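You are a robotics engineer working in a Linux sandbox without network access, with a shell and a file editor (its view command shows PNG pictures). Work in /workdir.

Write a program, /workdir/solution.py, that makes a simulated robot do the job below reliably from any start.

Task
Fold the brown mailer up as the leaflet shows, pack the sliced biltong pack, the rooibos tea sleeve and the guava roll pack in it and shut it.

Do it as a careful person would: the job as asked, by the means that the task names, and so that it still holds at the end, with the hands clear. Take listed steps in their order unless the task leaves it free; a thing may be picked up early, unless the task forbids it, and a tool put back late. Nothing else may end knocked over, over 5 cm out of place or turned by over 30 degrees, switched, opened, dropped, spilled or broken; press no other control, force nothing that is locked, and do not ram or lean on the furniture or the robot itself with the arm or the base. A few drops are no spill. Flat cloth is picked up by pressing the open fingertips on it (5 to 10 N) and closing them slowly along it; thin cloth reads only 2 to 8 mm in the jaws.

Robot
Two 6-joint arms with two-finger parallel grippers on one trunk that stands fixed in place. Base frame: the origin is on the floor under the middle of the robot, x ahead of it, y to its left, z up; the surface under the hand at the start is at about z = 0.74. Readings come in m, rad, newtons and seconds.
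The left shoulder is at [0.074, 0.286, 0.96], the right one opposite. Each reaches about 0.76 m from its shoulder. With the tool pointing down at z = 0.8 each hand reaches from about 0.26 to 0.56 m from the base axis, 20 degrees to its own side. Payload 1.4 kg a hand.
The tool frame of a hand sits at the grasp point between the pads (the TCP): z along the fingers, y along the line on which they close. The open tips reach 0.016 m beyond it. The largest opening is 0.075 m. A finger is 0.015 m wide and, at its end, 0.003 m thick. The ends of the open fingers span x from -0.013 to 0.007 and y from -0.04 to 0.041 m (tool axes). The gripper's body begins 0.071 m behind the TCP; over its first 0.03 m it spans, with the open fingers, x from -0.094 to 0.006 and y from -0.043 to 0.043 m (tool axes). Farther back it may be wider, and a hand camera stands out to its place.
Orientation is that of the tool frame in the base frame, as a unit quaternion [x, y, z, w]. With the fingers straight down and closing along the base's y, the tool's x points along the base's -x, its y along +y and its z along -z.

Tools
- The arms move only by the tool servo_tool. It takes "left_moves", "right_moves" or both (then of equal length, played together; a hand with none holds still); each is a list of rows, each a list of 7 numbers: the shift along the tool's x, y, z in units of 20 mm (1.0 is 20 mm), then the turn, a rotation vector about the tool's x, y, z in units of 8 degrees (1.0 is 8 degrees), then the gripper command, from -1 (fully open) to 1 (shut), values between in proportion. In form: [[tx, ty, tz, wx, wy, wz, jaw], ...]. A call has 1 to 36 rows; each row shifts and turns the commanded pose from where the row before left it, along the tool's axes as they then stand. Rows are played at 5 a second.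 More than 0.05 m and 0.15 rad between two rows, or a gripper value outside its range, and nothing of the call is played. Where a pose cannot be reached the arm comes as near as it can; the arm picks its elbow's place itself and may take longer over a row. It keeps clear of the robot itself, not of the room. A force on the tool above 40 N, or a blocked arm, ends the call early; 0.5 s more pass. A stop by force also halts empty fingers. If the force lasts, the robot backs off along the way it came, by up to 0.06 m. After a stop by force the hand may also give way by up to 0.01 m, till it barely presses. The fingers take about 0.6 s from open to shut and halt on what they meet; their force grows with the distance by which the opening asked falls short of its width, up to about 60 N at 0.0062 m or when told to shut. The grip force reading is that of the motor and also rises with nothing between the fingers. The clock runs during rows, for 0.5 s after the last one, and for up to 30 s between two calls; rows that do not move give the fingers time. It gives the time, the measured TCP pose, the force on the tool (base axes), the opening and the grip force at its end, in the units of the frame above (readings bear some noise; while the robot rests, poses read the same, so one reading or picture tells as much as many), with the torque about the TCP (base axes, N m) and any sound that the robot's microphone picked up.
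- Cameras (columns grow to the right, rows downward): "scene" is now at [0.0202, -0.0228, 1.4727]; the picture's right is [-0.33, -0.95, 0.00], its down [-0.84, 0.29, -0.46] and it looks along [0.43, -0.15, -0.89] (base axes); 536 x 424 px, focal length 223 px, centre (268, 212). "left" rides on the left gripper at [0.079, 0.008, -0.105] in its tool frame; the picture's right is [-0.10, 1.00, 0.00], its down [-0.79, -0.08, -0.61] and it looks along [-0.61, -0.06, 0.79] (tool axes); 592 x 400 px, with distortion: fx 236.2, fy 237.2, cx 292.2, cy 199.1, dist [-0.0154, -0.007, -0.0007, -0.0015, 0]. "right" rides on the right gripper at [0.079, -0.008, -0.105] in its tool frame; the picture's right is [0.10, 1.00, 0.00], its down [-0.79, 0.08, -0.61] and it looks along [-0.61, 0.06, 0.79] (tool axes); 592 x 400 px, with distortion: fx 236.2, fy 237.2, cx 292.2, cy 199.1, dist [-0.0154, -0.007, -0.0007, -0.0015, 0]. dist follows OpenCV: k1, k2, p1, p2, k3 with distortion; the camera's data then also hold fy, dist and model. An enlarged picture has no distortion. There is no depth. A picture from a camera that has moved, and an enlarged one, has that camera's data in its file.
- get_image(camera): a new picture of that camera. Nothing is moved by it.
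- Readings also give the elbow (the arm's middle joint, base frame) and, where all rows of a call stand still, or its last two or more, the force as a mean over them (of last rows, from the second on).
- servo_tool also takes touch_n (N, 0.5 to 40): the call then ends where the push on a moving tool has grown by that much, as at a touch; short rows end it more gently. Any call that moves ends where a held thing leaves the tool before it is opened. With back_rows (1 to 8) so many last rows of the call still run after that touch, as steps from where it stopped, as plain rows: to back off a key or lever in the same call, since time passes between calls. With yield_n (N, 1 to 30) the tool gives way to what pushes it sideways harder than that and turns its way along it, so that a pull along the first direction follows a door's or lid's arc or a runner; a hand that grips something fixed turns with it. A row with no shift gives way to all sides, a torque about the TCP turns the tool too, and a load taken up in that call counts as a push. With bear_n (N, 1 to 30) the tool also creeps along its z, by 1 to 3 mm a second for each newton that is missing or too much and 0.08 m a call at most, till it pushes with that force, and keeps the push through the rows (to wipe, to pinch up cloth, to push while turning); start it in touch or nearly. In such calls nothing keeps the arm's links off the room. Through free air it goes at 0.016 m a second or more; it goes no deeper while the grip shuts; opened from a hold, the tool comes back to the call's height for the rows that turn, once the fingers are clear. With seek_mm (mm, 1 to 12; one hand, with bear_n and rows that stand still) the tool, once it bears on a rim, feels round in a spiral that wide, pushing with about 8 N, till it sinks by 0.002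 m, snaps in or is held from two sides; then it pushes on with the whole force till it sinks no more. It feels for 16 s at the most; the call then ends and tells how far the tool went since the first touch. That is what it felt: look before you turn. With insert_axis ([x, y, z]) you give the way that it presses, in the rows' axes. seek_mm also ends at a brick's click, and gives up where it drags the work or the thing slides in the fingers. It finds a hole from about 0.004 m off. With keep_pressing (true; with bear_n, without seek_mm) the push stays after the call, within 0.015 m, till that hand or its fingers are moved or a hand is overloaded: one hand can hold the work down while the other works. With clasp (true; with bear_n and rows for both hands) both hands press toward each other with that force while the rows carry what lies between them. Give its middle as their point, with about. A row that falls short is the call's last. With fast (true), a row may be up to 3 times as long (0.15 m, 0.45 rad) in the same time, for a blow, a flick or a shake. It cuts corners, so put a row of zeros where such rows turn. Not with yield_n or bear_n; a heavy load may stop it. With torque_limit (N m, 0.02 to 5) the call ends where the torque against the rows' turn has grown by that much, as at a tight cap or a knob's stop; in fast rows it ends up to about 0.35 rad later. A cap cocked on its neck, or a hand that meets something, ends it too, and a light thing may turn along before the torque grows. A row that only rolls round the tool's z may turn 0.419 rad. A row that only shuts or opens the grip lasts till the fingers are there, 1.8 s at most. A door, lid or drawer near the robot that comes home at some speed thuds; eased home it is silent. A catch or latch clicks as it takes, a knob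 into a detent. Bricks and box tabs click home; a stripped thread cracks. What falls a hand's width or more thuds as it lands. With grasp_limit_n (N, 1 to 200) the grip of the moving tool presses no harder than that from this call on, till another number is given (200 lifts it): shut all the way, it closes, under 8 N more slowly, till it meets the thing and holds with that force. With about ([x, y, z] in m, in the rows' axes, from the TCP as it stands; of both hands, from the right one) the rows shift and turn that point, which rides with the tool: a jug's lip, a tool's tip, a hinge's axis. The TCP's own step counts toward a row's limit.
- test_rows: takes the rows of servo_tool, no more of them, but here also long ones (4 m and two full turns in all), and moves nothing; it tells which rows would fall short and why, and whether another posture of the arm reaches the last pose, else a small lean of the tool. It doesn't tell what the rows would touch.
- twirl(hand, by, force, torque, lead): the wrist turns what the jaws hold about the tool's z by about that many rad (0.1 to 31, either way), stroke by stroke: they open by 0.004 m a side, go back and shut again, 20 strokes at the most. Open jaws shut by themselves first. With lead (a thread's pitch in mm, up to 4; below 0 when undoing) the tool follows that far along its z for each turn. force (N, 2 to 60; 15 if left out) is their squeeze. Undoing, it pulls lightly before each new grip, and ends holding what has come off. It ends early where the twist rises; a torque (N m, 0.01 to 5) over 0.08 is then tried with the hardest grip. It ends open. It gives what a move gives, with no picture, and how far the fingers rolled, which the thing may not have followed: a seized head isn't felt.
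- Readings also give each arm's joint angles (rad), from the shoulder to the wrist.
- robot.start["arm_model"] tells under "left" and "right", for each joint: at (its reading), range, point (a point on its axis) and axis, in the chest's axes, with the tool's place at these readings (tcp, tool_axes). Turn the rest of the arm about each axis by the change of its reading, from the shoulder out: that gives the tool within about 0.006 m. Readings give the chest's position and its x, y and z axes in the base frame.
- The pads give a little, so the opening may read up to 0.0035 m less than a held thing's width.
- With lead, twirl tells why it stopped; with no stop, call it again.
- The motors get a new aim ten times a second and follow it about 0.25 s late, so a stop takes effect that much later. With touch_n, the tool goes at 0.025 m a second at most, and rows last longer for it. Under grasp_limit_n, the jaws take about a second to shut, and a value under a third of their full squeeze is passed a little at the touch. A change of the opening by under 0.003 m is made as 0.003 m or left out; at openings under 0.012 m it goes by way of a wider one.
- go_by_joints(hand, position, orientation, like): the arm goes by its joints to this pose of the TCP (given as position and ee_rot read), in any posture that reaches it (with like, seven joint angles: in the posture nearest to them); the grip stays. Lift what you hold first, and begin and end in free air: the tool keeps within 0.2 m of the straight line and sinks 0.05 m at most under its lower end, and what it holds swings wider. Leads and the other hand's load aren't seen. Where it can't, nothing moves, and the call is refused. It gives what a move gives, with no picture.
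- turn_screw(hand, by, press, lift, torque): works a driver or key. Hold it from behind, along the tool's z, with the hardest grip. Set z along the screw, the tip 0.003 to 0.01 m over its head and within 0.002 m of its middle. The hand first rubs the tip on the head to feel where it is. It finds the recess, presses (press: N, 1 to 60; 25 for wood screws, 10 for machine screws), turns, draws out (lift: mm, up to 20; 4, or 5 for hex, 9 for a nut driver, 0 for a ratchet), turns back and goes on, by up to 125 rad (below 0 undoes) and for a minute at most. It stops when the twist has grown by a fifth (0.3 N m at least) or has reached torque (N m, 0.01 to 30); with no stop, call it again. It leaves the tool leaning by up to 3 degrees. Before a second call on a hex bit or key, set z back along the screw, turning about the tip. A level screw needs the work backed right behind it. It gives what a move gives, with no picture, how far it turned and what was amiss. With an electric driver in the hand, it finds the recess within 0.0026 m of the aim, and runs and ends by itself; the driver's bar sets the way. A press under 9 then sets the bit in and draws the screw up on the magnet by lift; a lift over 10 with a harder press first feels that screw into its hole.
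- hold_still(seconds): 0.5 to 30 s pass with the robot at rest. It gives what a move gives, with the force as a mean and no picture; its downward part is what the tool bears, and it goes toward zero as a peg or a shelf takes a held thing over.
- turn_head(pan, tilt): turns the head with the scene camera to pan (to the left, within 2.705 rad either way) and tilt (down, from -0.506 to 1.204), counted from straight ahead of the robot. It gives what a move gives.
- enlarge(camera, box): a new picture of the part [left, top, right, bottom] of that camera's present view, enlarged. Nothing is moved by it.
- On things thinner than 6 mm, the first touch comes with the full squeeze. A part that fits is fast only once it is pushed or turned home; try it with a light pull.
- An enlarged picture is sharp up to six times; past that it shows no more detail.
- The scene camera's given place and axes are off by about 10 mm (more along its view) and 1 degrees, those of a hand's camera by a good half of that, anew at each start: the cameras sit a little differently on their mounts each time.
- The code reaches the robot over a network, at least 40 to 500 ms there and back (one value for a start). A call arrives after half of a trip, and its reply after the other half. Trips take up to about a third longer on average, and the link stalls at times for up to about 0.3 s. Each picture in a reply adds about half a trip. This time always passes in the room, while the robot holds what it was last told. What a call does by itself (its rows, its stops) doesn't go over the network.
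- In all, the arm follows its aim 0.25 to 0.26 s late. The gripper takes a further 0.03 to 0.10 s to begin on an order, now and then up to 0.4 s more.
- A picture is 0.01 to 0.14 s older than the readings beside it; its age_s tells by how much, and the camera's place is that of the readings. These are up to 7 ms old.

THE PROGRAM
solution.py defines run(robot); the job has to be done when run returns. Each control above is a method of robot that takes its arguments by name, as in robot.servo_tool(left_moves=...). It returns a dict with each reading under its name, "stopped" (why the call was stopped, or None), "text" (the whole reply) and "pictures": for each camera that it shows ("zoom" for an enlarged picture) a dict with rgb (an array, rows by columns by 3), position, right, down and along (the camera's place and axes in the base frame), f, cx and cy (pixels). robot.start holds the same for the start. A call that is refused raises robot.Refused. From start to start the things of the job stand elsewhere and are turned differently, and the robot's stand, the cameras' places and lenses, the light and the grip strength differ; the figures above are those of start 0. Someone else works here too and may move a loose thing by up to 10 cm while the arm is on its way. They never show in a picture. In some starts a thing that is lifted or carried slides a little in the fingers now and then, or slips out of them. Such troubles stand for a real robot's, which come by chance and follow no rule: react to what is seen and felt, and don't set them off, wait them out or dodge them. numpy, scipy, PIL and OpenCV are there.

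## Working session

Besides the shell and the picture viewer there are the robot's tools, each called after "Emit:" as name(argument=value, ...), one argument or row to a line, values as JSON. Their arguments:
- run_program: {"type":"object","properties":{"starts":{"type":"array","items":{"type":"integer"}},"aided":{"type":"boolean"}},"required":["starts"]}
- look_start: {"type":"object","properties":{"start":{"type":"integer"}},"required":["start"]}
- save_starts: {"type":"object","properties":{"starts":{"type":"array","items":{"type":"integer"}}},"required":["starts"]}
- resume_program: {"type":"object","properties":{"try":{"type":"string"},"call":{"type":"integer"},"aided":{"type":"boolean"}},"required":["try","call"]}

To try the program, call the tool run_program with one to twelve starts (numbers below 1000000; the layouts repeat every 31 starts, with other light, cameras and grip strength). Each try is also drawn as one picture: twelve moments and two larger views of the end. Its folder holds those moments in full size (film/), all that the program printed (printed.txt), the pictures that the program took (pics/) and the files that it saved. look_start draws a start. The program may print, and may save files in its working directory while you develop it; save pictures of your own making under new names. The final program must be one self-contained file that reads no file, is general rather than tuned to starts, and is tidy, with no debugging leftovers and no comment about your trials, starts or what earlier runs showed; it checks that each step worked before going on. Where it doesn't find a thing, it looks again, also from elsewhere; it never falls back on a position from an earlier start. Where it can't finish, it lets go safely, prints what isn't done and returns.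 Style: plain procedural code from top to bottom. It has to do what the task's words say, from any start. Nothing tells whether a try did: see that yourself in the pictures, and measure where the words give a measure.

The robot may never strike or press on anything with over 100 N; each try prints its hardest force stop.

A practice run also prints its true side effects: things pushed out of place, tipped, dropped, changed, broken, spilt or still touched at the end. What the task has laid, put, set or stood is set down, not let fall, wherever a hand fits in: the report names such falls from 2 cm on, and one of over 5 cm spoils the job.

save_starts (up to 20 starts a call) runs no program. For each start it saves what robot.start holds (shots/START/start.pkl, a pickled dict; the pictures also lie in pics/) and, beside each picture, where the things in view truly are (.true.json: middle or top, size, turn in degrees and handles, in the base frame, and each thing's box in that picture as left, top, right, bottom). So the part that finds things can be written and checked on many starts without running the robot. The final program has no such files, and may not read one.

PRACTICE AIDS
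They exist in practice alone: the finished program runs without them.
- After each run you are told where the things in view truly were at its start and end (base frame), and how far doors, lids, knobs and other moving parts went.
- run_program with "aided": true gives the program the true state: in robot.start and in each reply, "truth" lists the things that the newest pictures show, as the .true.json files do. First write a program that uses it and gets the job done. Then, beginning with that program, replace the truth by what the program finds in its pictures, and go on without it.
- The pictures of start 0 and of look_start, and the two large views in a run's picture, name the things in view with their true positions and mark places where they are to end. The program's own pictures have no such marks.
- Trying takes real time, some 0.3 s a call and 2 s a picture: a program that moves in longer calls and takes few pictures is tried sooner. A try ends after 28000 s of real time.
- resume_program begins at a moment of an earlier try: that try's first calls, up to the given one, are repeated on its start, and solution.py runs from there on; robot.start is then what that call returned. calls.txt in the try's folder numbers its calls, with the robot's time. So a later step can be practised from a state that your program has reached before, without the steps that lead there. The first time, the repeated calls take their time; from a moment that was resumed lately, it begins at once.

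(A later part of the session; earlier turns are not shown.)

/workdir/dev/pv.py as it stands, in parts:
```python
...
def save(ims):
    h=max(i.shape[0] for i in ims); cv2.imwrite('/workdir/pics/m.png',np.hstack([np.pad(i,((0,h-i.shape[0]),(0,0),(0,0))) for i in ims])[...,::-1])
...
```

Emit:
run_program(
  starts=[329,331,332,334,335,337,338,340,345,364],
)

```text
start 329: the program ran to its end; ended at 681 s after 355 calls; force stops 0; side effects: none; picture: runs/112_start329/film.png
truly, at the start (base frame, m): brown mailer middle [0.346, -0.083, 0.741], turned -56.0 degrees; sliced biltong pack middle [0.411, 0.283, 0.748], turned 41.0 degrees; brown mailer inside top [0.349, -0.08, 0.743], turned -56.0 degrees; rooibos tea sleeve middle [0.401, -0.418, 0.749], turned 30.0 degrees; guava roll pack middle [0.254, -0.42, 0.748], turned -123.0 degrees; brown mailer right front ear middle [0.338, -0.242, 0.741], turned to -0.0 degrees (shut 90.0, open 0.0); brown mailer front wall middle [0.265, -0.137, 0.741], turned to 0.0 degrees (shut 90.0, open 0.0); brown mailer right outer wall middle [0.425, -0.198, 0.741], turned to -0.0 degrees (shut 90.0, open 0.0); brown mailer right wall top middle [0.447, -0.231, 0.741], turned to 0.0 degrees (shut 90.0, open 0.0); brown mailer right inner wall middle [0.469, -0.264, 0.741], turned to 0.0 degrees (shut 90.0, open 0.0); brown mailer right back ear middle [0.498, -0.134, 0.741], turned to 0.0 degrees (shut 90.0, open 0.0); brown mailer left front ear middle [0.194, -0.031, 0.741], turned to -0.0 degrees (shut 90.0, open 0.0); brown mailer left lid wing middle [0.44, 0.126, 0.741], turned to 0.0 degrees (shut 90.0, open 0.0); brown mailer left inner wall middle [0.223, 0.099, 0.741], turned to 0.0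 degrees (shut 90.0, open 0.0); brown mailer back wall middle [0.427, -0.027, 0.741], turned to -0.0 degrees (shut 90.0, open 0.0); brown mailer left back ear middle [0.354, 0.077, 0.741], turned to 0.0 degrees (shut 90.0, open 0.0)
truly, at the end (base frame, m): brown mailer left wall top middle [0.402, 0.101, 0.814], turned to 90.3 degrees (shut 90.0, open 0.0); brown mailer right wall top middle [0.4, -0.099, 0.814], turned to 90.7 degrees (shut 90.0, open 0.0); brown mailer left front ear middle [0.367, 0.102, 0.777], turned to 89.6 degrees (shut 90.0, open 0.0); brown mailer right front ear middle [0.365, -0.099, 0.777], turned to 89.6 degrees (shut 90.0, open 0.0); brown mailer left outer wall middle [0.402, 0.105, 0.778], turned to 89.6 degrees (shut 90.0, open 0.0); brown mailer left lid wing middle [0.403, 0.089, 0.785], turned to 99.0 degrees (shut 90.0, open 0.0); brown mailer right outer wall middle [0.4, -0.102, 0.778], turned to 89.6 degrees (shut 90.0, open 0.0); brown mailer right lid wing middle [0.401, -0.086, 0.785], turned to 99.2 degrees (shut 90.0, open 0.0); brown mailer left inner wall middle [0.401, 0.098, 0.778], turned to 89.1 degrees (shut 90.0, open 0.0); brown mailer right inner wall middle [0.4, -0.095, 0.778], turned to 88.8 degrees (shut 90.0, open 0.0); brown mailer lid middle [0.401, 0.001, 0.812], turned to 91.2 degrees (shut 90.0, open 0.0); brown mailer front wall middle [0.339, 0.002, 0.778], turned to 89.4 degrees (shut 90.0, open 0.0); brown mailer tuck flap middle [0.342, 0.002, 0.777], turned to 88.4 degrees (shut 90.0, open 0.0); brown mailer back wall middle [0.461, 0.001, 0.778], turned to 91.0 degrees (shut 90.0, open 0.0)
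truly, parts that move: brown mailer right front ear turns from 90 (shut) to 0 (open) degrees: -0 at the start, -77.2 to 172 on the way, 89.6 at the end; brown mailer front wall turns from 90 (shut) to 0 (open) degrees: 0 at the start, 0 to 160.9 on the way, 89.4 at the end; brown mailer right outer wall turns from 90 (shut) to 0 (open) degrees: -0 at the start, -0 to 90.3 on the way, 89.6 at the end; brown mailer right wall top turns from 90 (shut) to 0 (open) degrees: 0 at the start, 0 to 98.5 on the way, 90.7 at the end; brown mailer right inner wall turns from 90 (shut) to 0 (open) degrees: 0 at the start, 0 to 110.9 on the way, 88.8 at the end; brown mailer right back ear turns from 90 (shut) to 0 (open) degrees: 0 at the start, 0 to 172 on the way, 89.6 at the end; brown mailer left front ear turns from 90 (shut) to 0 (open) degrees: -0 at the start, -77.2 to 172 on the way, 89.6 at the end; brown mailer left lid wing turns from 90 (shut) to 0 (open) degrees: 0 at the start, -1.5 to 172 on the way, 99 at the end
The mailer is folded, packed and shut.

start 331: the program ran to its end; ended at 863 s after 375 calls; force stops 0; side effects: none; picture: runs/112_start331/film.png
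truly, at the start (base frame, m): brown mailer middle [0.354, -0.049, 0.741], turned -76.0 degrees; sliced biltong pack middle [0.349, 0.402, 0.748], turned 150.0 degrees; brown mailer inside top [0.358, -0.048, 0.743], turned -76.0 degrees; rooibos tea sleeve middle [0.243, -0.285, 0.749], turned -177.0 degrees; guava roll pack middle [0.477, -0.331, 0.748], turned 67.0 degrees; brown mailer right front ear middle [0.291, -0.196, 0.741], turned to -0.0 degrees (shut 90.0, open 0.0); brown mailer right outer wall middle [0.388, -0.185, 0.741], turned to -0.0 degrees (shut 90.0, open 0.0); brown mailer right wall top middle [0.397, -0.224, 0.741], turned to 0.0 degrees (shut 90.0, open 0.0); brown mailer right inner wall middle [0.407, -0.262, 0.741], turned to 0.0 degrees (shut 90.0, open 0.0); brown mailer left outer wall middle [0.321, 0.087, 0.741], turned to 0.0 degrees (shut 90.0, open 0.0); brown mailer left wall top middle [0.311, 0.125, 0.741], turned to 0.0 degrees (shut 90.0, open 0.0); brown mailer left inner wall middle [0.302, 0.163, 0.741], turned to 0.0 degrees (shut 90.0, open 0.0); brown mailer left front ear middle [0.23, 0.052, 0.741], turned to -0.0 degrees (shut 90.0, open 0.0); brown mailer left back ear middle [0.418, 0.098, 0.741], turned to 0.0 degrees (shut 90.0, open 0.0); brown mailer right back ear middle [0.479, -0.15, 0.741], turned to 0.0 degrees (shut 90.0, open 0.0); brown mailer front wall middle [0.259, -0.073, 0.741], turned to 0.0 degrees (shut 90.0, open 0.0)
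truly, at the end (base frame, m): brown mailer middle [0.408, -0.002, 0.741], turned -90.0 degrees; brown mailer right wall top middle [0.409, -0.103, 0.815], turned to 89.1 degrees (shut 90.0, open 0.0); brown mailer left wall top middle [0.407, 0.098, 0.815], turned to 89.5 degrees (shut 90.0, open 0.0); brown mailer right front ear middle [0.374, -0.103, 0.777], turned to 89.6 degrees (shut 90.0, open 0.0); brown mailer right outer wall middle [0.409, -0.106, 0.778], turned to 89.6 degrees (shut 90.0, open 0.0); brown mailer right lid wing middle [0.41, -0.09, 0.785], turned to 100.0 degrees (shut 90.0, open 0.0); brown mailer right inner wall middle [0.409, -0.099, 0.779], turned to 90.3 degrees (shut 90.0, open 0.0); brown mailer left outer wall middle [0.407, 0.101, 0.778], turned to 89.6 degrees (shut 90.0, open 0.0); brown mailer left lid wing middle [0.409, 0.085, 0.785], turned to 100.0 degrees (shut 90.0, open 0.0); brown mailer left inner wall middle [0.407, 0.094, 0.779], turned to 90.0 degrees (shut 90.0, open 0.0); brown mailer lid middle [0.408, -0.002, 0.812], turned to 91.2 degrees (shut 90.0, open 0.0); brown mailer front wall middle [0.346, -0.003, 0.778], turned to 89.3 degrees (shut 90.0, open 0.0); brown mailer tuck flap middle [0.349, -0.003, 0.777], turned to 88.4 degrees (shut 90.0, open 0.0); brown mailer back wall middle [0.469, -0.002, 0.778], turned to 91.0 degrees (shut 90.0, open 0.0); leaflet middle [0.744, -0.31, 0.873], turned -85.0 degrees
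truly, parts that move: brown mailer right front ear turns from 90 (shut) to 0 (open) degrees: -0 at the start, -77.1 to 172 on the way, 89.6 at the end; brown mailer right outer wall turns from 90 (shut) to 0 (open) degrees: -0 at the start, -0 to 90.3 on the way, 89.6 at the end; brown mailer right wall top turns from 90 (shut) to 0 (open) degrees: 0 at the start, 0 to 98.6 on the way, 89.1 at the end; brown mailer right inner wall turns from 90 (shut) to 0 (open) degrees: 0 at the start, 0 to 110.7 on the way, 90.3 at the end; brown mailer left outer wall turns from 90 (shut) to 0 (open) degrees: 0 at the start, 0 to 90.4 on the way, 89.6 at the end; brown mailer left wall top turns from 90 (shut) to 0 (open) degrees: 0 at the start, 0 to 98.6 on the way, 89.5 at the end; brown mailer left inner wall turns from 90 (shut) to 0 (open) degrees: 0 at the start, -0.1 to 111.3 on the way, 90 at the end; brown mailer left front ear turns from 90 (shut) to 0 (open) degrees: -0 at the start, -77.1 to 172.1 on the way, 89.6 at the end
The mailer is folded, packed and shut.

start 332: the program ran to its end; ended at 709 s after 364 calls; force stops 0; side effects: none; picture: runs/112_start332/film.png
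truly, at the start (base frame, m): brown mailer middle [0.429, 0.038, 0.741], turned 156.0 degrees; sliced biltong pack middle [0.252, 0.271, 0.748], turned -27.0 degrees; brown mailer inside top [0.427, 0.034, 0.743], turned 156.0 degrees; rooibos tea sleeve middle [0.47, -0.454, 0.749], turned 80.0 degrees; guava roll pack middle [0.253, -0.362, 0.748], turned -176.0 degrees; brown mailer right outer wall middle [0.301, 0.095, 0.741], turned to 0.0 degrees (shut 90.0, open 0.0); brown mailer right wall top middle [0.264, 0.111, 0.741], turned to 0.0 degrees (shut 90.0, open 0.0); brown mailer right back ear middle [0.273, 0.001, 0.741], turned to 0.0 degrees (shut 90.0, open 0.0); brown mailer right inner wall middle [0.228, 0.127, 0.741], turned to 0.0 degrees (shut 90.0, open 0.0); brown mailer right front ear middle [0.351, 0.178, 0.741], turned to -0.0 degrees (shut 90.0, open 0.0); brown mailer right lid wing middle [0.241, -0.092, 0.741], turned to 0.0 degrees (shut 90.0, open 0.0); brown mailer back wall middle [0.389, -0.052, 0.741], turned to -0.0 degrees (shut 90.0, open 0.0); brown mailer lid middle [0.35, -0.14, 0.741], turned to -0.0 degrees (shut 90.0, open 0.0); brown mailer tuck flap middle [0.312, -0.225, 0.741], turned to -0.0 degrees (shut 90.0, open 0.0); brown mailer front wall middle [0.468, 0.127, 0.741], turned to 0.0 degrees (shut 90.0, open 0.0); brown mailer left lid wing middle [0.459, -0.188, 0.741], turned to 0.0 degrees (shut 90.0, open 0.0)
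truly, at the end (base frame, m): brown mailer right wall top middle [0.407, -0.095, 0.815], turned to 90.1 degrees (shut 90.0, open 0.0); brown mailer left wall top middle [0.401, 0.105, 0.815], turned to 89.0 degrees (shut 90.0, open 0.0); brown mailer right outer wall middle [0.407, -0.098, 0.778], turned to 89.6 degrees (shut 90.0, open 0.0); brown mailer right lid wing middle [0.408, -0.082, 0.785], turned to 99.2 degrees (shut 90.0, open 0.0); brown mailer right inner wall middle [0.407, -0.091, 0.779], turned to 89.3 degrees (shut 90.0, open 0.0); brown mailer left outer wall middle [0.4, 0.109, 0.778], turned to 89.6 degrees (shut 90.0, open 0.0); brown mailer left lid wing middle [0.402, 0.093, 0.785], turned to 99.1 degrees (shut 90.0, open 0.0); brown mailer left inner wall middle [0.401, 0.101, 0.779], turned to 90.4 degrees (shut 90.0, open 0.0); brown mailer lid middle [0.404, 0.005, 0.812], turned to 91.3 degrees (shut 90.0, open 0.0); brown mailer front wall middle [0.342, 0.003, 0.778], turned to 89.3 degrees (shut 90.0, open 0.0); brown mailer tuck flap middle [0.345, 0.003, 0.777], turned to 88.3 degrees (shut 90.0, open 0.0); brown mailer back wall middle [0.465, 0.007, 0.778], turned to 90.9 degrees (shut 90.0, open 0.0)
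truly, parts that move: brown mailer right outer wall turns from 90 (shut) to 0 (open) degrees: 0 at the start, 0 to 90.3 on the way, 89.6 at the end; brown mailer right wall top turns from 90 (shut) to 0 (open) degrees: 0 at the start, 0 to 98 on the way, 90.1 at the end; brown mailer right back ear turns from 90 (shut) to 0 (open) degrees: 0 at the start, 0 to 172 on the way, 89.6 at the end; brown mailer right inner wall turns from 90 (shut) to 0 (open) degrees: 0 at the start, 0 to 110.4 on the way, 89.3 at the end; brown mailer right front ear turns from 90 (shut) to 0 (open) degrees: -0 at the start, -77.9 to 172 on the way, 90 at the end; brown mailer right lid wing turns from 90 (shut) to 0 (open) degrees: 0 at the start, 0 to 172 on the way, 99.2 at the end; brown mailer back wall turns from 90 (shut) to 0 (open) degrees: -0 at the start, -0 to 91 on the way, 90.9 at the end; brown mailer lid turns from 90 (shut) to 0 (open) degrees: -0 at the start, -16.4 to 91.3 on the way, 91.3 at the end
The mailer is folded, packed and shut.

start 334: the program ran to its end; ended at 696 s after 360 calls; force stops 0; side effects: none; picture: runs/112_start334/film.png
truly, at the start (base frame, m): brown mailer middle [0.424, 0.077, 0.741], turned -144.0 degrees; sliced biltong pack middle [0.221, 0.192, 0.748], turned -93.0 degrees; brown mailer inside top [0.427, 0.074, 0.743], turned -144.0 degrees; rooibos tea sleeve middle [0.503, -0.441, 0.749], turned 102.0 degrees; guava roll pack middle [0.281, -0.569, 0.748], turned 79.0 degrees; brown mailer right front ear middle [0.264, 0.08, 0.741], turned to -0.0 degrees (shut 90.0, open 0.0); brown mailer right outer wall middle [0.311, -0.005, 0.741], turned to 0.0 degrees (shut 90.0, open 0.0); brown mailer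 right wall top middle [0.279, -0.029, 0.741], turned to 0.0 degrees (shut 90.0, open 0.0); brown mailer right inner wall middle [0.247, -0.052, 0.741], turned to 0.0 degrees (shut 90.0, open 0.0); brown mailer right lid wing middle [0.442, -0.15, 0.741], turned to 0.0 degrees (shut 90.0, open 0.0); brown mailer front wall middle [0.367, 0.156, 0.741], turned to 0.0 degrees (shut 90.0, open 0.0); brown mailer right back ear middle [0.378, -0.076, 0.741], turned to 0.0 degrees (shut 90.0, open 0.0); brown mailer back wall middle [0.482, -0.002, 0.741], turned to -0.0 degrees (shut 90.0, open 0.0); brown mailer lid middle [0.539, -0.08, 0.741], turned to -0.0 degrees (shut 90.0, open 0.0); brown mailer tuck flap middle [0.593, -0.155, 0.741], turned to -0.0 degrees (shut 90.0, open 0.0); brown mailer left front ear middle [0.471, 0.23, 0.741], turned to -0.0 degrees (shut 90.0, open 0.0)
truly, at the end (base frame, m): brown mailer middle [0.407, -0.006, 0.741], turned -90.0 degrees; brown mailer left wall top middle [0.408, 0.094, 0.815], turned to 88.0 degrees (shut 90.0, open 0.0); brown mailer right wall top middle [0.406, -0.106, 0.814], turned to 90.8 degrees (shut 90.0, open 0.0); brown mailer left front ear middle [0.374, 0.095, 0.777], turned to 89.6 degrees (shut 90.0, open 0.0); brown mailer left outer wall middle [0.408, 0.098, 0.778], turned to 89.6 degrees (shut 90.0, open 0.0); brown mailer left lid wing middle [0.409, 0.082, 0.785], turned to 99.1 degrees (shut 90.0, open 0.0); brown mailer right outer wall middle [0.406, -0.109, 0.778], turned to 89.6 degrees (shut 90.0, open 0.0); brown mailer right lid wing middle [0.407, -0.094, 0.785], turned to 99.0 degrees (shut 90.0, open 0.0); brown mailer left inner wall middle [0.408, 0.091, 0.779], turned to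 91.4 degrees (shut 90.0, open 0.0); brown mailer right inner wall middle [0.406, -0.102, 0.778], turned to 88.7 degrees (shut 90.0, open 0.0); brown mailer lid middle [0.407, -0.006, 0.812], turned to 91.2 degrees (shut 90.0, open 0.0); brown mailer front wall middle [0.345, -0.005, 0.778], turned to 89.3 degrees (shut 90.0, open 0.0); brown mailer tuck flap middle [0.348, -0.005, 0.777], turned to 88.4 degrees (shut 90.0, open 0.0); brown mailer back wall middle [0.468, -0.006, 0.778], turned to 91.0 degrees (shut 90.0, open 0.0)
truly, parts that move: brown mailer right front ear turns from 90 (shut) to 0 (open) degrees: -0 at the start, -76.6 to 172.1 on the way, 89.6 at the end; brown mailer right outer wall turns from 90 (shut) to 0 (open) degrees: 0 at the start, 0 to 90.3 on the way, 89.6 at the end; brown mailer right wall top turns from 90 (shut) to 0 (open) degrees: 0 at the start, -0.1 to 98.3 on the way, 90.8 at the end; brown mailer right inner wall turns from 90 (shut) to 0 (open) degrees: 0 at the start, 0 to 110.5 on the way, 88.7 at the end; brown mailer right lid wing turns from 90 (shut) to 0 (open) degrees: 0 at the start, 0 to 172 on the way, 99 at the end; brown mailer front wall turns from 90 (shut) to 0 (open) degrees: 0 at the start, 0 to 160.7 on the way, 89.3 at the end; brown mailer right back ear turns from 90 (shut) to 0 (open) degrees: 0 at the start, 0 to 172 on the way, 89.6 at the end; brown mailer back wall turns from 90 (shut) to 0 (open) degrees: -0 at the start, -0 to 91 on the way, 91 at the end
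The mailer is folded, packed and shut.

start 335: the program ran to its end; ended at 735 s after 366 calls; force stops 0; side effects: none; picture: runs/112_start335/film.png
truly, at the start (base frame, m): brown mailer middle [0.367, -0.148, 0.741], turned -88.0 degrees; sliced biltong pack middle [0.485, 0.152, 0.748], turned 163.0 degrees; brown mailer inside top [0.371, -0.148, 0.743], turned -88.0 degrees; rooibos tea sleeve middle [0.481, -0.424, 0.749], turned 35.0 degrees; guava roll pack middle [0.306, -0.581, 0.748], turned -137.0 degrees; brown mailer left front ear middle [0.267, -0.023, 0.741], turned to -0.0 degrees (shut 90.0, open 0.0); brown mailer left outer wall middle [0.363, -0.008, 0.741], turned to 0.0 degrees (shut 90.0, open 0.0); brown mailer left wall top middle [0.362, 0.032, 0.741], turned to 0.0 degrees (shut 90.0, open 0.0); brown mailer front wall middle [0.269, -0.151, 0.741], turned to 0.0 degrees (shut 90.0, open 0.0); brown mailer left inner wall middle [0.361, 0.071, 0.741], turned to 0.0 degrees (shut 90.0, open 0.0); brown mailer right inner wall middle [0.374, -0.367, 0.741], turned to 0.0 degrees (shut 90.0, open 0.0); brown mailer right front ear middle [0.274, -0.279, 0.741], turned to -0.0 degrees (shut 90.0, open 0.0); brown mailer right wall top middle [0.373, -0.328, 0.741], turned to 0.0 degrees (shut 90.0, open 0.0); brown mailer left back ear middle [0.46, -0.018, 0.741], turned to 0.0 degrees (shut 90.0, open 0.0); brown mailer right outer wall middle [0.371, -0.288, 0.741], turned to -0.0 degrees (shut 90.0, open 0.0); brown mailer back wall middle [0.465, -0.145, 0.741], turned to -0.0 degrees (shut 90.0, open 0.0)
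truly, at the end (base frame, m): brown mailer left wall top middle [0.398, 0.096, 0.815], turned to 90.0 degrees (shut 90.0, open 0.0); brown mailer right wall top middle [0.399, -0.105, 0.814], turned to 92.9 degrees (shut 90.0, open 0.0); brown mailer left front ear middle [0.364, 0.095, 0.777], turned to 89.6 degrees (shut 90.0, open 0.0); brown mailer right front ear middle [0.365, -0.105, 0.777], turned to 89.6 degrees (shut 90.0, open 0.0); brown mailer left outer wall middle [0.398, 0.099, 0.778], turned to 89.6 degrees (shut 90.0, open 0.0); brown mailer left lid wing middle [0.399, 0.083, 0.785], turned to 99.3 degrees (shut 90.0, open 0.0); brown mailer right outer wall middle [0.399, -0.108, 0.778], turned to 89.6 degrees (shut 90.0, open 0.0); brown mailer right lid wing middle [0.4, -0.092, 0.785], turned to 99.5 degrees (shut 90.0, open 0.0); brown mailer left inner wall middle [0.398, 0.092, 0.779], turned to 89.4 degrees (shut 90.0, open 0.0); brown mailer right inner wall middle [0.399, -0.101, 0.778], turned to 86.6 degrees (shut 90.0, open 0.0); brown mailer lid middle [0.399, -0.005, 0.812], turned to 91.2 degrees (shut 90.0, open 0.0); brown mailer front wall middle [0.336, -0.005, 0.778], turned to 89.3 degrees (shut 90.0, open 0.0); brown mailer tuck flap middle [0.339, -0.005, 0.777], turned to 88.4 degrees (shut 90.0, open 0.0); brown mailer back wall middle [0.459, -0.004, 0.778], turned to 91.0 degrees (shut 90.0, open 0.0)
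truly, parts that move: brown mailer left front ear turns from 90 (shut) to 0 (open) degrees: -0 at the start, -77.2 to 172 on the way, 89.6 at the end; brown mailer left outer wall turns from 90 (shut) to 0 (open) degrees: 0 at the start, 0 to 90.3 on the way, 89.6 at the end; brown mailer left wall top turns from 90 (shut) to 0 (open) degrees: 0 at the start, 0 to 98.6 on the way, 90 at the end; brown mailer front wall turns from 90 (shut) to 0 (open) degrees: 0 at the start, 0 to 160.9 on the way, 89.3 at the end; brown mailer left inner wall turns from 90 (shut) to 0 (open) degrees: 0 at the start, -0.1 to 111.2 on the way, 89.4 at the end; brown mailer right inner wall turns from 90 (shut) to 0 (open) degrees: 0 at the start, 0 to 111.2 on the way, 86.6 at the end; brown mailer right front ear turns from 90 (shut) to 0 (open) degrees: -0 at the start, -77.2 to 172 on the way, 89.6 at the end; brown mailer right wall top turns from 90 (shut) to 0 (open) degrees: 0 at the start, 0 to 99.2 on the way, 92.9 at the end
The mailer is folded, packed and shut.

start 337: the program ran to its end; ended at 755 s after 382 calls; force stops 0; side effects: none; picture: runs/112_start337/film.png
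truly, at the start (base frame, m): brown mailer middle [0.556, 0.016, 0.741], turned 86.0 degrees; sliced biltong pack middle [0.523, 0.322, 0.748], turned 41.0 degrees; brown mailer inside top [0.552, 0.016, 0.743], turned 86.0 degrees; rooibos tea sleeve middle [0.414, -0.418, 0.749], turned 138.0 degrees; guava roll pack middle [0.322, -0.225, 0.748], turned 112.0 degrees; brown mailer left lid wing middle [0.354, -0.091, 0.741], turned to 0.0 degrees (shut 90.0, open 0.0); brown mailer left back ear middle [0.451, -0.105, 0.741], turned to 0.0 degrees (shut 90.0, open 0.0); brown mailer tuck flap middle [0.269, 0.034, 0.741], turned to -0.0 degrees (shut 90.0, open 0.0); brown mailer left inner wall middle [0.542, -0.203, 0.741], turned to 0.0 degrees (shut 90.0, open 0.0); brown mailer left wall top middle [0.545, -0.164, 0.741], turned to 0.0 degrees (shut 90.0, open 0.0); brown mailer left outer wall middle [0.547, -0.124, 0.741], turned to 0.0 degrees (shut 90.0, open 0.0); brown mailer lid middle [0.362, 0.028, 0.741], turned to -0.0 degrees (shut 90.0, open 0.0); brown mailer right lid wing middle [0.37, 0.148, 0.741], turned to 0.0 degrees (shut 90.0, open 0.0); brown mailer back wall middle [0.458, 0.022, 0.741], turned to -0.0 degrees (shut 90.0, open 0.0); brown mailer right back ear middle [0.468, 0.149, 0.741], turned to 0.0 degrees (shut 90.0, open 0.0); brown mailer left front ear middle [0.644, -0.118, 0.741], turned to -0.0 degrees (shut 90.0, open 0.0)
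truly, at the end (base frame, m): brown mailer left wall top middle [0.399, 0.086, 0.815], turned to 89.9 degrees (shut 90.0, open 0.0); brown mailer right wall top middle [0.403, -0.115, 0.814], turned to 93.0 degrees (shut 90.0, open 0.0); brown mailer left front ear middle [0.365, 0.085, 0.777], turned to 89.6 degrees (shut 90.0, open 0.0); brown mailer left outer wall middle [0.399, 0.089, 0.778], turned to 89.6 degrees (shut 90.0, open 0.0); brown mailer left lid wing middle [0.401, 0.073, 0.785], turned to 99.1 degrees (shut 90.0, open 0.0); brown mailer right outer wall middle [0.403, -0.118, 0.778], turned to 89.6 degrees (shut 90.0, open 0.0); brown mailer right lid wing middle [0.404, -0.102, 0.785], turned to 99.1 degrees (shut 90.0, open 0.0); brown mailer left inner wall middle [0.399, 0.082, 0.779], turned to 89.6 degrees (shut 90.0, open 0.0); brown mailer right inner wall middle [0.403, -0.111, 0.778], turned to 86.5 degrees (shut 90.0, open 0.0); brown mailer lid middle [0.402, -0.015, 0.812], turned to 91.2 degrees (shut 90.0, open 0.0); brown mailer front wall middle [0.339, -0.016, 0.778], turned to 89.3 degrees (shut 90.0, open 0.0); brown mailer tuck flap middle [0.342, -0.016, 0.777], turned to 88.4 degrees (shut 90.0, open 0.0); brown mailer back wall middle [0.462, -0.013, 0.778], turned to 91.0 degrees (shut 90.0, open 0.0)
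truly, parts that move: brown mailer left lid wing turns from 90 (shut) to 0 (open) degrees: 0 at the start, -1.4 to 172 on the way, 99.1 at the end; brown mailer left back ear turns from 90 (shut) to 0 (open) degrees: 0 at the start, 0 to 172 on the way, 89.6 at the end; brown mailer tuck flap turns from 90 (shut) to 0 (open) degrees: -0 at the start, -0.8 to 114.3 on the way, 88.4 at the end; brown mailer left inner wall turns from 90 (shut) to 0 (open) degrees: 0 at the start, -0.1 to 109.3 on the way, 89.6 at the end; brown mailer left wall top turns from 90 (shut) to 0 (open) degrees: 0 at the start, 0 to 99.1 on the way, 89.9 at the end; brown mailer left outer wall turns from 90 (shut) to 0 (open) degrees: 0 at the start, 0 to 90.3 on the way, 89.6 at the end; brown mailer lid turns from 90 (shut) to 0 (open) degrees: -0 at the start, -14 to 91.2 on the way, 91.2 at the end; brown mailer right lid wing turns from 90 (shut) to 0 (open) degrees: 0 at the start, 0 to 172 on the way, 99.1 at the end
The mailer is folded, packed and shut.

start 338: the program ran to its end; ended at 505 s after 262 calls; force stops 1, the hardest at 45 N; side effects: none; picture: runs/112_start338/film.png
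truly, at the start (base frame, m): brown mailer middle [0.298, 0.025, 0.741], turned -99.0 degrees; sliced biltong pack middle [0.547, 0.372, 0.748], turned 175.0 degrees; brown mailer inside top [0.302, 0.024, 0.743], turned -99.0 degrees; rooibos tea sleeve middle [0.553, -0.378, 0.749], turned 57.0 degrees; guava roll pack middle [0.405, -0.347, 0.748], turned 118.0 degrees; brown mailer left outer wall middle [0.319, 0.163, 0.741], turned to 0.0 degrees (shut 90.0, open 0.0); brown mailer left wall top middle [0.326, 0.203, 0.741], turned to 0.0 degrees (shut 90.0, open 0.0); brown mailer right back ear middle [0.374, -0.116, 0.741], turned to 0.0 degrees (shut 90.0, open 0.0); brown mailer right wall top middle [0.27, -0.153, 0.741], turned to 0.0 degrees (shut 90.0, open 0.0); brown mailer right inner wall middle [0.264, -0.191, 0.741], turned to 0.0 degrees (shut 90.0, open 0.0); brown mailer left front ear middle [0.222, 0.166, 0.741], turned to -0.0 degrees (shut 90.0, open 0.0); brown mailer left back ear middle [0.413, 0.136, 0.741], turned to 0.0 degrees (shut 90.0, open 0.0); brown mailer right outer wall middle [0.276, -0.113, 0.741], turned to -0.0 degrees (shut 90.0, open 0.0); brown mailer left inner wall middle [0.332, 0.242, 0.741], turned to 0.0 degrees (shut 90.0, open 0.0); brown mailer right lid wing middle [0.472, -0.123, 0.741], turned to 0.0 degrees (shut 90.0, open 0.0); brown mailer front wall middle [0.201, 0.04, 0.741], turned to 0.0 degrees (shut 90.0, open 0.0)
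truly, at the end (base frame, m): brown mailer middle [0.407, -0.003, 0.741], turned -89.0 degrees; sliced biltong pack middle [0.531, 0.481, 0.748], turned 177.0 degrees; brown mailer inside top [0.411, -0.003, 0.743], turned -89.0 degrees; rooibos tea sleeve middle [0.553, -0.378, 0.749], turned 57.0 degrees; guava roll pack middle [0.405, -0.347, 0.748], turned 118.0 degrees; brown mailer left inner wall middle [0.406, 0.175, 0.785], turned to 24.8 degrees (shut 90.0, open 0.0); brown mailer right lid wing middle [0.475, -0.122, 0.874], turned to 0.0 degrees (shut 90.0, open 0.0); brown mailer left lid wing middle [0.473, 0.117, 0.874], turned to -1.1 degrees (shut 90.0, open 0.0); brown mailer right wall top middle [0.408, -0.103, 0.815], turned to 88.8 degrees (shut 90.0, open 0.0); brown mailer left wall top middle [0.406, 0.174, 0.746], turned to 65.9 degrees (shut 90.0, open 0.0); brown mailer right outer wall middle [0.408, -0.107, 0.778], turned to 89.6 degrees (shut 90.0, open 0.0); brown mailer left front ear middle [0.373, 0.096, 0.776], turned to 89.9 degrees (shut 90.0, open 0.0); brown mailer right inner wall middle [0.408, -0.1, 0.779], turned to 90.7 degrees (shut 90.0, open 0.0); brown mailer left outer wall middle [0.406, 0.137, 0.742], turned to 1.1 degrees (shut 90.0, open 0.0); brown mailer right back ear middle [0.443, -0.103, 0.778], turned to 89.5 degrees (shut 90.0, open 0.0); brown mailer left back ear middle [0.441, 0.097, 0.778], turned to 89.7 degrees (shut 90.0, open 0.0)
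truly, parts that move: brown mailer left outer wall turns from 90 (shut) to 0 (open) degrees: 0 at the start, -6 to 34.2 on the way, 1.1 at the end; brown mailer left wall top turns from 90 (shut) to 0 (open) degrees: 0 at the start, 0 to 156 on the way, 65.9 at the end; brown mailer right back ear turns from 90 (shut) to 0 (open) degrees: 0 at the start, 0 to 172 on the way, 89.5 at the end; brown mailer right wall top turns from 90 (shut) to 0 (open) degrees: 0 at the start, 0 to 97.7 on the way, 88.8 at the end; brown mailer right inner wall turns from 90 (shut) to 0 (open) degrees: 0 at the start, 0 to 110.4 on the way, 90.7 at the end; brown mailer left front ear turns from 90 (shut) to 0 (open) degrees: -0 at the start, -77.4 to 172 on the way, 89.9 at the end; brown mailer left back ear turns from 90 (shut) to 0 (open) degrees: 0 at the start, 0 to 172 on the way, 89.7 at the end; brown mailer right outer wall turns from 90 (shut) to 0 (open) degrees: -0 at the start, -0 to 90.3 on the way, 89.6 at the end
Stopped: the left side could not be locked.  Not done: locking the sides, packing, folding the lid's wings and flap, shutting the lid.

start 340: the program ran to its end; ended at 735 s after 391 calls; force stops 0; side effects: none; picture: runs/112_start340/film.png
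truly, at the start (base frame, m): brown mailer middle [0.342, -0.125, 0.741], turned -32.0 degrees; sliced biltong pack middle [0.425, 0.257, 0.748], turned -53.0 degrees; brown mailer inside top [0.344, -0.121, 0.743], turned -32.0 degrees; rooibos tea sleeve middle [0.429, -0.388, 0.749], turned 87.0 degrees; guava roll pack middle [0.223, -0.427, 0.748], turned -34.0 degrees; brown mailer left back ear middle [0.286, 0.025, 0.741], turned to 0.0 degrees (shut 90.0, open 0.0); brown mailer left outer wall middle [0.223, -0.05, 0.741], turned to 0.0 degrees (shut 90.0, open 0.0); brown mailer left wall top middle [0.19, -0.028, 0.741], turned to 0.0 degrees (shut 90.0, open 0.0); brown mailer left lid wing middle [0.345, 0.103, 0.741], turned to 0.0 degrees (shut 90.0, open 0.0); brown mailer left inner wall middle [0.157, -0.007, 0.741], turned to 0.0 degrees (shut 90.0, open 0.0); brown mailer back wall middle [0.394, -0.042, 0.741], turned to -0.0 degrees (shut 90.0, open 0.0); brown mailer front wall middle [0.289, -0.207, 0.741], turned to 0.0 degrees (shut 90.0, open 0.0); brown mailer lid middle [0.446, 0.039, 0.741], turned to -0.0 degrees (shut 90.0, open 0.0); brown mailer left front ear middle [0.182, -0.138, 0.741], turned to -0.0 degrees (shut 90.0, open 0.0); brown mailer right front ear middle [0.398, -0.275, 0.741], turned to -0.0 degrees (shut 90.0, open 0.0); brown mailer right outer wall middle [0.46, -0.2, 0.741], turned to 0.0 degrees (shut 90.0, open 0.0)
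truly, at the end (base frame, m): brown mailer left wall top middle [0.403, 0.096, 0.815], turned to 88.8 degrees (shut 90.0, open 0.0); brown mailer right wall top middle [0.403, -0.104, 0.814], turned to 92.5 degrees (shut 90.0, open 0.0); brown mailer left outer wall middle [0.403, 0.1, 0.778], turned to 89.6 degrees (shut 90.0, open 0.0); brown mailer left lid wing middle [0.405, 0.084, 0.785], turned to 98.9 degrees (shut 90.0, open 0.0); brown mailer right outer wall middle [0.403, -0.108, 0.778], turned to 89.6 degrees (shut 90.0, open 0.0); brown mailer right lid wing middle [0.405, -0.092, 0.785], turned to 99.0 degrees (shut 90.0, open 0.0); brown mailer left inner wall middle [0.403, 0.092, 0.779], turned to 90.6 degrees (shut 90.0, open 0.0); brown mailer right inner wall middle [0.403, -0.1, 0.778], turned to 86.9 degrees (shut 90.0, open 0.0); brown mailer lid middle [0.404, -0.004, 0.812], turned to 91.3 degrees (shut 90.0, open 0.0); brown mailer front wall middle [0.341, -0.004, 0.778], turned to 89.3 degrees (shut 90.0, open 0.0); brown mailer tuck flap middle [0.344, -0.004, 0.777], turned to 88.3 degrees (shut 90.0, open 0.0); brown mailer back wall middle [0.464, -0.004, 0.778], turned to 90.9 degrees (shut 90.0, open 0.0)
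truly, parts that move: brown mailer left back ear turns from 90 (shut) to 0 (open) degrees: 0 at the start, 0 to 172 on the way, 89.6 at the end; brown mailer left outer wall turns from 90 (shut) to 0 (open) degrees: 0 at the start, 0 to 90.2 on the way, 89.6 at the end; brown mailer left wall top turns from 90 (shut) to 0 (open) degrees: 0 at the start, 0 to 98.4 on the way, 88.8 at the end; brown mailer left lid wing turns from 90 (shut) to 0 (open) degrees: 0 at the start, -1.6 to 172 on the way, 98.9 at the end; brown mailer left inner wall turns from 90 (shut) to 0 (open) degrees: 0 at the start, -0.1 to 110.2 on the way, 90.6 at the end; brown mailer back wall turns from 90 (shut) to 0 (open) degrees: -0 at the start, -0 to 91.1 on the way, 90.9 at the end; brown mailer front wall turns from 90 (shut) to 0 (open) degrees: 0 at the start, 0 to 161 on the way, 89.3 at the end; brown mailer lid turns from 90 (shut) to 0 (open) degrees: -0 at the start, -17.5 to 91.3 on the way, 91.3 at the end
The mailer is folded, packed and shut.

start 345: the program ran to its end; ended at 711 s after 366 calls; force stops 0; side effects: none; picture: runs/112_start345/film.png
truly, at the start (base frame, m): brown mailer middle [0.382, -0.036, 0.741], turned 142.0 degrees; sliced biltong pack middle [0.544, 0.344, 0.748], turned 31.0 degrees; brown mailer inside top [0.38, -0.039, 0.743], turned 142.0 degrees; rooibos tea sleeve middle [0.449, -0.388, 0.749], turned 174.0 degrees; guava roll pack middle [0.405, -0.491, 0.748], turned 40.0 degrees; brown mailer right front ear middle [0.341, 0.119, 0.741], turned to -0.0 degrees (shut 90.0, open 0.0); brown mailer right outer wall middle [0.272, 0.05, 0.741], turned to 0.0 degrees (shut 90.0, open 0.0); brown mailer right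 wall top middle [0.24, 0.075, 0.741], turned to 0.0 degrees (shut 90.0, open 0.0); brown mailer right inner wall middle [0.209, 0.099, 0.741], turned to 0.0 degrees (shut 90.0, open 0.0); brown mailer front wall middle [0.442, 0.041, 0.741], turned to 0.0 degrees (shut 90.0, open 0.0); brown mailer right back ear middle [0.222, -0.034, 0.741], turned to 0.0 degrees (shut 90.0, open 0.0); brown mailer left lid wing middle [0.357, -0.263, 0.741], turned to 0.0 degrees (shut 90.0, open 0.0); brown mailer lid middle [0.263, -0.189, 0.741], turned to -0.0 degrees (shut 90.0, open 0.0); brown mailer tuck flap middle [0.206, -0.262, 0.741], turned to -0.0 degrees (shut 90.0, open 0.0); brown mailer back wall middle [0.322, -0.113, 0.741], turned to -0.0 degrees (shut 90.0, open 0.0); brown mailer left back ear middle [0.423, -0.191, 0.741], turned to 0.0 degrees (shut 90.0, open 0.0)
truly, at the end (base frame, m): brown mailer right wall top middle [0.404, -0.108, 0.814], turned to 93.2 degrees (shut 90.0, open 0.0); brown mailer left wall top middle [0.403, 0.093, 0.815], turned to 89.7 degrees (shut 90.0, open 0.0); brown mailer right outer wall middle [0.404, -0.111, 0.778], turned to 89.6 degrees (shut 90.0, open 0.0); brown mailer right lid wing middle [0.406, -0.095, 0.785], turned to 98.9 degrees (shut 90.0, open 0.0); brown mailer left front ear middle [0.368, 0.092, 0.777], turned to 89.6 degrees (shut 90.0, open 0.0); brown mailer right inner wall middle [0.404, -0.104, 0.778], turned to 86.3 degrees (shut 90.0, open 0.0); brown mailer left outer wall middle [0.403, 0.096, 0.778], turned to 89.6 degrees (shut 90.0, open 0.0); brown mailer left lid wing middle [0.404, 0.081, 0.785], turned to 97.9 degrees (shut 90.0, open 0.0); brown mailer left inner wall middle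 [0.403, 0.089, 0.779], turned to 89.8 degrees (shut 90.0, open 0.0); brown mailer lid middle [0.404, -0.008, 0.812], turned to 91.2 degrees (shut 90.0, open 0.0); brown mailer front wall middle [0.342, -0.008, 0.778], turned to 89.3 degrees (shut 90.0, open 0.0); brown mailer tuck flap middle [0.345, -0.008, 0.777], turned to 88.4 degrees (shut 90.0, open 0.0); brown mailer back wall middle [0.464, -0.007, 0.778], turned to 91.0 degrees (shut 90.0, open 0.0)
truly, parts that move: brown mailer right front ear turns from 90 (shut) to 0 (open) degrees: -0 at the start, -76.4 to 172.1 on the way, 89.6 at the end; brown mailer right outer wall turns from 90 (shut) to 0 (open) degrees: 0 at the start, 0 to 90.3 on the way, 89.6 at the end; brown mailer right wall top turns from 90 (shut) to 0 (open) degrees: 0 at the start, 0 to 98.3 on the way, 93.2 at the end; brown mailer right inner wall turns from 90 (shut) to 0 (open) degrees: 0 at the start, 0 to 110.3 on the way, 86.3 at the end; brown mailer front wall turns from 90 (shut) to 0 (open) degrees: 0 at the start, 0 to 160.7 on the way, 89.3 at the end; brown mailer right back ear turns from 90 (shut) to 0 (open) degrees: 0 at the start, 0 to 172 on the way, 89.6 at the end; brown mailer left lid wing turns from 90 (shut) to 0 (open) degrees: 0 at the start, -1.6 to 172 on the way, 97.9 at the end; brown mailer lid turns from 90 (shut) to 0 (open) degrees: -0 at the start, -18.4 to 91.2 on the way, 91.2 at the end
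The mailer is folded, packed and shut.

start 364: the program ran to its end; ended at 758 s after 370 calls; force stops 0; side effects: none; picture: runs/112_start364/film.png
truly, at the start (base frame, m): brown mailer middle [0.38, -0.111, 0.741], turned -90.0 degrees; sliced biltong pack middle [0.539, 0.203, 0.748], turned 106.0 degrees; brown mailer inside top [0.384, -0.111, 0.743], turned -90.0 degrees; rooibos tea sleeve middle [0.356, -0.645, 0.749], turned 47.0 degrees; guava roll pack middle [0.221, -0.44, 0.748], turned -77.0 degrees; brown mailer left front ear middle [0.284, 0.016, 0.741], turned to -0.0 degrees (shut 90.0, open 0.0); brown mailer front wall middle [0.282, -0.111, 0.741], turned to 0.0 degrees (shut 90.0, open 0.0); brown mailer left outer wall middle [0.381, 0.029, 0.741], turned to 0.0 degrees (shut 90.0, open 0.0); brown mailer left wall top middle [0.381, 0.068, 0.741], turned to 0.0 degrees (shut 90.0, open 0.0); brown mailer left inner wall middle [0.381, 0.108, 0.741], turned to 0.0 degrees (shut 90.0, open 0.0); brown mailer right front ear middle [0.283, -0.239, 0.741], turned to -0.0 degrees (shut 90.0, open 0.0); brown mailer left back ear middle [0.477, 0.016, 0.741], turned to 0.0 degrees (shut 90.0, open 0.0); brown mailer right wall top middle [0.379, -0.291, 0.741], turned to 0.0 degrees (shut 90.0, open 0.0); brown mailer right inner wall middle [0.379, -0.331, 0.741], turned to 0.0 degrees (shut 90.0, open 0.0); brown mailer right outer wall middle [0.38, -0.251, 0.741], turned to -0.0 degrees (shut 90.0, open 0.0); brown mailer back wall middle [0.478, -0.112, 0.741], turned to -0.0 degrees (shut 90.0, open 0.0)
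truly, at the end (base frame, m): brown mailer middle [0.408, -0.001, 0.741], turned -90.0 degrees; brown mailer right wall top middle [0.408, -0.101, 0.815], turned to 89.7 degrees (shut 90.0, open 0.0); brown mailer left wall top middle [0.408, 0.099, 0.814], turned to 92.9 degrees (shut 90.0, open 0.0); brown mailer right front ear middle [0.374, -0.101, 0.777], turned to 89.8 degrees (shut 90.0, open 0.0); brown mailer left front ear middle [0.374, 0.099, 0.777], turned to 89.6 degrees (shut 90.0, open 0.0); brown mailer right outer wall middle [0.408, -0.104, 0.778], turned to 89.6 degrees (shut 90.0, open 0.0); brown mailer right lid wing middle [0.41, -0.088, 0.785], turned to 99.4 degrees (shut 90.0, open 0.0); brown mailer left outer wall middle [0.408, 0.103, 0.778], turned to 89.6 degrees (shut 90.0, open 0.0); brown mailer left lid wing middle [0.41, 0.087, 0.785], turned to 99.4 degrees (shut 90.0, open 0.0); brown mailer right inner wall middle [0.408, -0.097, 0.779], turned to 89.8 degrees (shut 90.0, open 0.0); brown mailer left inner wall middle [0.408, 0.096, 0.778], turned to 86.5 degrees (shut 90.0, open 0.0); brown mailer lid middle [0.409, -0.001, 0.812], turned to 91.3 degrees (shut 90.0, open 0.0); brown mailer front wall middle [0.346, -0.001, 0.778], turned to 89.4 degrees (shut 90.0, open 0.0); brown mailer tuck flap middle [0.349, -0.001, 0.777], turned to 88.3 degrees (shut 90.0, open 0.0); brown mailer back wall middle [0.469, -0.001, 0.778], turned to 90.9 degrees (shut 90.0, open 0.0)
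truly, parts that move: brown mailer left front ear turns from 90 (shut) to 0 (open) degrees: -0 at the start, -77.3 to 172.1 on the way, 89.6 at the end; brown mailer front wall turns from 90 (shut) to 0 (open) degrees: 0 at the start, 0 to 161 on the way, 89.4 at the end; brown mailer left outer wall turns from 90 (shut) to 0 (open) degrees: 0 at the start, -0.1 to 90.3 on the way, 89.6 at the end; brown mailer left wall top turns from 90 (shut) to 0 (open) degrees: 0 at the start, 0 to 99 on the way, 92.9 at the end; brown mailer left inner wall turns from 90 (shut) to 0 (open) degrees: 0 at the start, 0 to 110.6 on the way, 86.5 at the end; brown mailer right front ear turns from 90 (shut) to 0 (open) degrees: -0 at the start, -77.3 to 172 on the way, 89.8 at the end; brown mailer left back ear turns from 90 (shut) to 0 (open) degrees: 0 at the start, 0 to 172 on the way, 89.6 at the end; brown mailer right wall top turns from 90 (shut) to 0 (open) degrees: 0 at the start, 0 to 98.5 on the way, 89.7 at the end
The mailer is folded, packed and shut.
```

```bash
cd /workdir; sed -n '/^def start_creases/,/^def /p' src/e_fold.py; sed -n '/^def lift_side_end/,/^def /p' src/e_fold.py; sed -n '/^def astride/,$p' src/e_fold.py; grep -n "^def " src/e_fold.py | cut -d'(' -f1 | cut -d' ' -f2 | tr '\n' ' '; python - <<'E'
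import glob
from PIL import Image, ImageDraw
fs=sorted(glob.glob('runs/112_start338/pics/*.png'))[-15:]
W,H=266,190; M=Image.new('RGB',(W*5,H*((len(fs)+4)//5)))
for k,f in enumerate(fs):
    im=Image.open(f).convert('RGB').resize((W,H),Image.LANCZOS); ImageDraw.Draw(im).text((3,3),f.split('/')[-1][:-4],fill=(255,255,0)); M.paste(im,(k%5*W,k//5*H))
M.save('pics/m.png')
E
sed -n '180,262p' runs/112_start338/calls.txt | awk '{print $1,int($2),substr($4,1,5)}' | tr '\n' ';'
```

```text
def start_creases():
    for hand in HANDS:
        insist(lambda: crease_back_ear(hand), f'the {hand} back ear could not be folded')
    for hand in HANDS[::-1]:
        insist(lambda: start_side(hand), f'the {hand} side could not be lifted')


# ---------------------------------------------------------------- the front wall

def on_back_ear(hand, angle, slant, width=0.0, moment=0.0, down=0.0):
def astride(hand, height, width, down=0):
    """One finger on either face of a rolled side; low down, the palm bears on the side's top."""
    return at_box((SIDE[hand] * min(99.7, 104.5 - width / 2), 18, height), (0, 41), width, push=(0, 0, -down))


def raise_side(hand):
    """Get behind a side, wherever it has come to rest, and raise its outer wall; gives how far its end is bent."""
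    outer, top, inner = (the_box()[key] for key in side_angles(hand, 0, 0, 0))

    def behind(angle, gap=0.0, force=0.0):
        return behind_edge(hand, hand + ' inner', (253.6 - 3 * force, 8),
                           side_angles(hand, angle, top + 14 * force, inner + 8 * force), gap, force)
    if top + inner > 65:
        bend = max(70, top + inner - 20)
        way = [eased(round_side(hand, outer - 6, bend), 30, width=75), eased(round_side(hand, outer - 6, bend), width=75)]
        way += [round_side(hand, angle, bend) for angle in np.linspace(outer, 90, 4)[1:]]
    else:
        if outer < 25:
            bend = 42
            way = [behind(outer, 12), behind(outer), behind(outer + 1, 0, 0.6)]
            way += [behind(angle, 0, 1.2) for angle in (6, 14, 22) if angle > outer + 2]
        else:
            bend = top + inner
            way = [on_side(hand, outer, bend, np.interp(outer, (22, 78), (0, 74)), gap=12)]
        way += [on_side(hand, angle, bend, width, force) for angle, width, force in
                ((36, 24, 1.3), (50, 50, 1.3), (64, 74, 1.3), (78, 74, 1.3), (90, 74, 2)) if angle > outer]
    go_to({hand: eased(way[0], 15)}, 100 if outer < 25 else 150)
    move({hand: [eased(way[0], 15), eased(way[0], 5)]}, 100)
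    move({hand: way}, 70); T('raised', [hand])
    return bend


def seat_side(hand):
    """Flatten and squeeze a rolled side and work its tabs into the floor; tells whether they have clicked home."""
    move({hand: [astride(hand, 25, 40), astride(hand, 12, 40, 8)] + [astride(hand, 12, 40, 16)] * 3}, 40); T('flat', [hand])
    move({hand: [astride(hand, 24, 40), astride(hand, 24, 24)]}, 60)
    move({hand: [astride(hand, 24, 0)] * 7}, 60, grasp_limit_n=50); T('squeezed', [hand])
    if not holds_card(hand, 3.1):
        return False
    for width, force in ((8.7, 18), (8.2, 20), (9.3, 22), (8.6, 22)):
        move({hand: [astride(hand, 24, 14)] * 3 + [astride(hand, 22, width)] * 5}, 60, grasp_limit_n=14)
        move({hand: [astride(hand, 12, width, 8)] + [astride(hand, 12, width, force)] * 4}, 30); T('slid', [hand])
        if job['clicks'] < 2:
            move({hand: [astride(hand, 12, 13, force)] * 4}, 30); T('loose', [hand])
        if job['clicks'] > 1:
            break
    return job['clicks'] > 0


def roll(hand):
    """Roll a side over its ears and lock it; tells whether that has worked, and then the hand goes on holding it."""
    job['clicks'] = 0
    start = raise_side(hand)
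    way = [round_side(hand, 90, bend) for bend in (70, 90, 110, 130, 145, 158) if bend > start]
    down = move({hand: way}, 60, again=False); T('rolled', HANDS)
    if down and miss_at_box(hand)[2] < 12 and seat_side(hand):
        move({hand: [astride(hand, 14, 0, 8)]}, 60)
        expect(side_angles(hand, 90, 85, 95), 1)
        return True
    back_off(hand)
    return False


def back_off(hand):
    """Let a side spring back, the hand following it out, and see where it has come to rest."""
    way = [eased(round_side(hand, outer, bend), 15, width=75) for outer, bend in ((90, 130), (80, 90), (50, 75))]
    move({hand: [eased(here(hand), width=60)] * 2 + way
          + [eased(way[-1], 50), at_box((SIDE[hand] * 250, -20, 150), width=75)]}, 80); T('backed off')
    expect(side_angles(hand, 50, 48, 48), 8)
    look(hand, instead=[side_angles(hand, *angles) for angles in
                        ((0, 12, 3), (12, 25, 12), (30, 30, 15), (45, 25, 15), (88, 80, 90))])


def fold_sides():
    """Roll and lock both sides, and press their tops level."""
    insist(lambda: roll('right'), 'the right side could not be locked')
    let_go('left'); T('left off', HANDS)
    expect({'lid': -3}, 4)
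    look('left')
    insist(lambda: roll('left'), 'the left side could not be locked')
    move({hand: [astride(hand, 19, 0)] + [eased(astride(hand, 19, 0), width=24)] * 2 for hand in HANDS}, 60)

    def on_top(hand, height, width=0, down=0):
        return at_box((SIDE[hand] * 97.5, -12, height), (0, 20), width, push=(0, 0, -down))
    move({hand: [on_top(hand, 95, 24), on_top(hand, 92), on_top(hand, 92), on_top(hand, 78), on_top(hand, 76, 0, 17)]
          for hand in HANDS}, 80, grasp_limit_n=200); T('tops', HANDS)
    move({hand: [on_top(hand, 78), on_top(hand, 110), at_box((SIDE[hand] * 270, -40, 130))] for hand in HANDS}, 100); T('free', HANDS)
    expect({name: 90 for name in CREASES if name not in ('lid', 'flap', 'left wing', 'right wing')}, 0.5)
    look(*HANDS, instead=[side_angles(hand, 50, 48, 48) for hand in HANDS])
    if min(the_box()[hand + ' outer'] for hand in HANDS) < 80:
        raise GiveUp('a side has sprung open')
shaped at_box twisting outward inward reaching holding settle holds_card pinch grip still_holding let_go pad_on_edge lift_edge miss_at_box felt_top behind_edge crease_back_ear start_side start_creases on_back_ear turn_back_wall behind_front tip_blank start_front_wall crease_front_wall raise_front_wall on_front_wall round_front_ear take_front_wall crease_front_ear fold_front_ears raise_back_wall side_angles on_side round_side astride raise_side seat_side roll back_off fold_sides 180 344 servo;181 345 servo;182 345 servo;183 346 servo;184 348 servo;185 351 servo;186 352 servo;187 354 servo;188 354 enlar;189 356 hold_;190 356 get_i;191 358 servo;192 360 servo;193 365 servo;194 369 servo;195 371 servo;196 373 servo;197 374 go_by;198 375 go_by;199 376 servo;200 378 servo;201 380 servo;202 383 servo;203 384 servo;204 386 servo;205 386 enlar;206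 388 hold_;207 388 get_i;208 390 servo;209 392 servo;210 397 servo;211 401 servo;212 404 servo;213 405 servo;214 407 servo;215 414 servo;216 414 enlar;217 416 hold_;218 416 get_i;219 418 servo;220 420 servo;221 421 go_by;222 422 servo;223 423 servo;224 431 servo;225 432 go_by;226 435 servo;227 437 servo;228 439 servo;229 446 servo;230 446 enlar;231 447 hold_;232 447 get_i;233 449 servo;234 450 servo;235 454 servo;236 458 servo;237 461 servo;238 463 servo;239 465 servo;240 472 servo;241 472 enlar;242 473 hold_;243 473 get_i;244 476 servo;245 477 servo;246 481 servo;247 484 servo;248 487 servo;249 489 servo;250 491 servo;251 498 servo;252 498 enlar;253 499 hold_;254 499 get_i;255 502 servo;256 505 servo;
```

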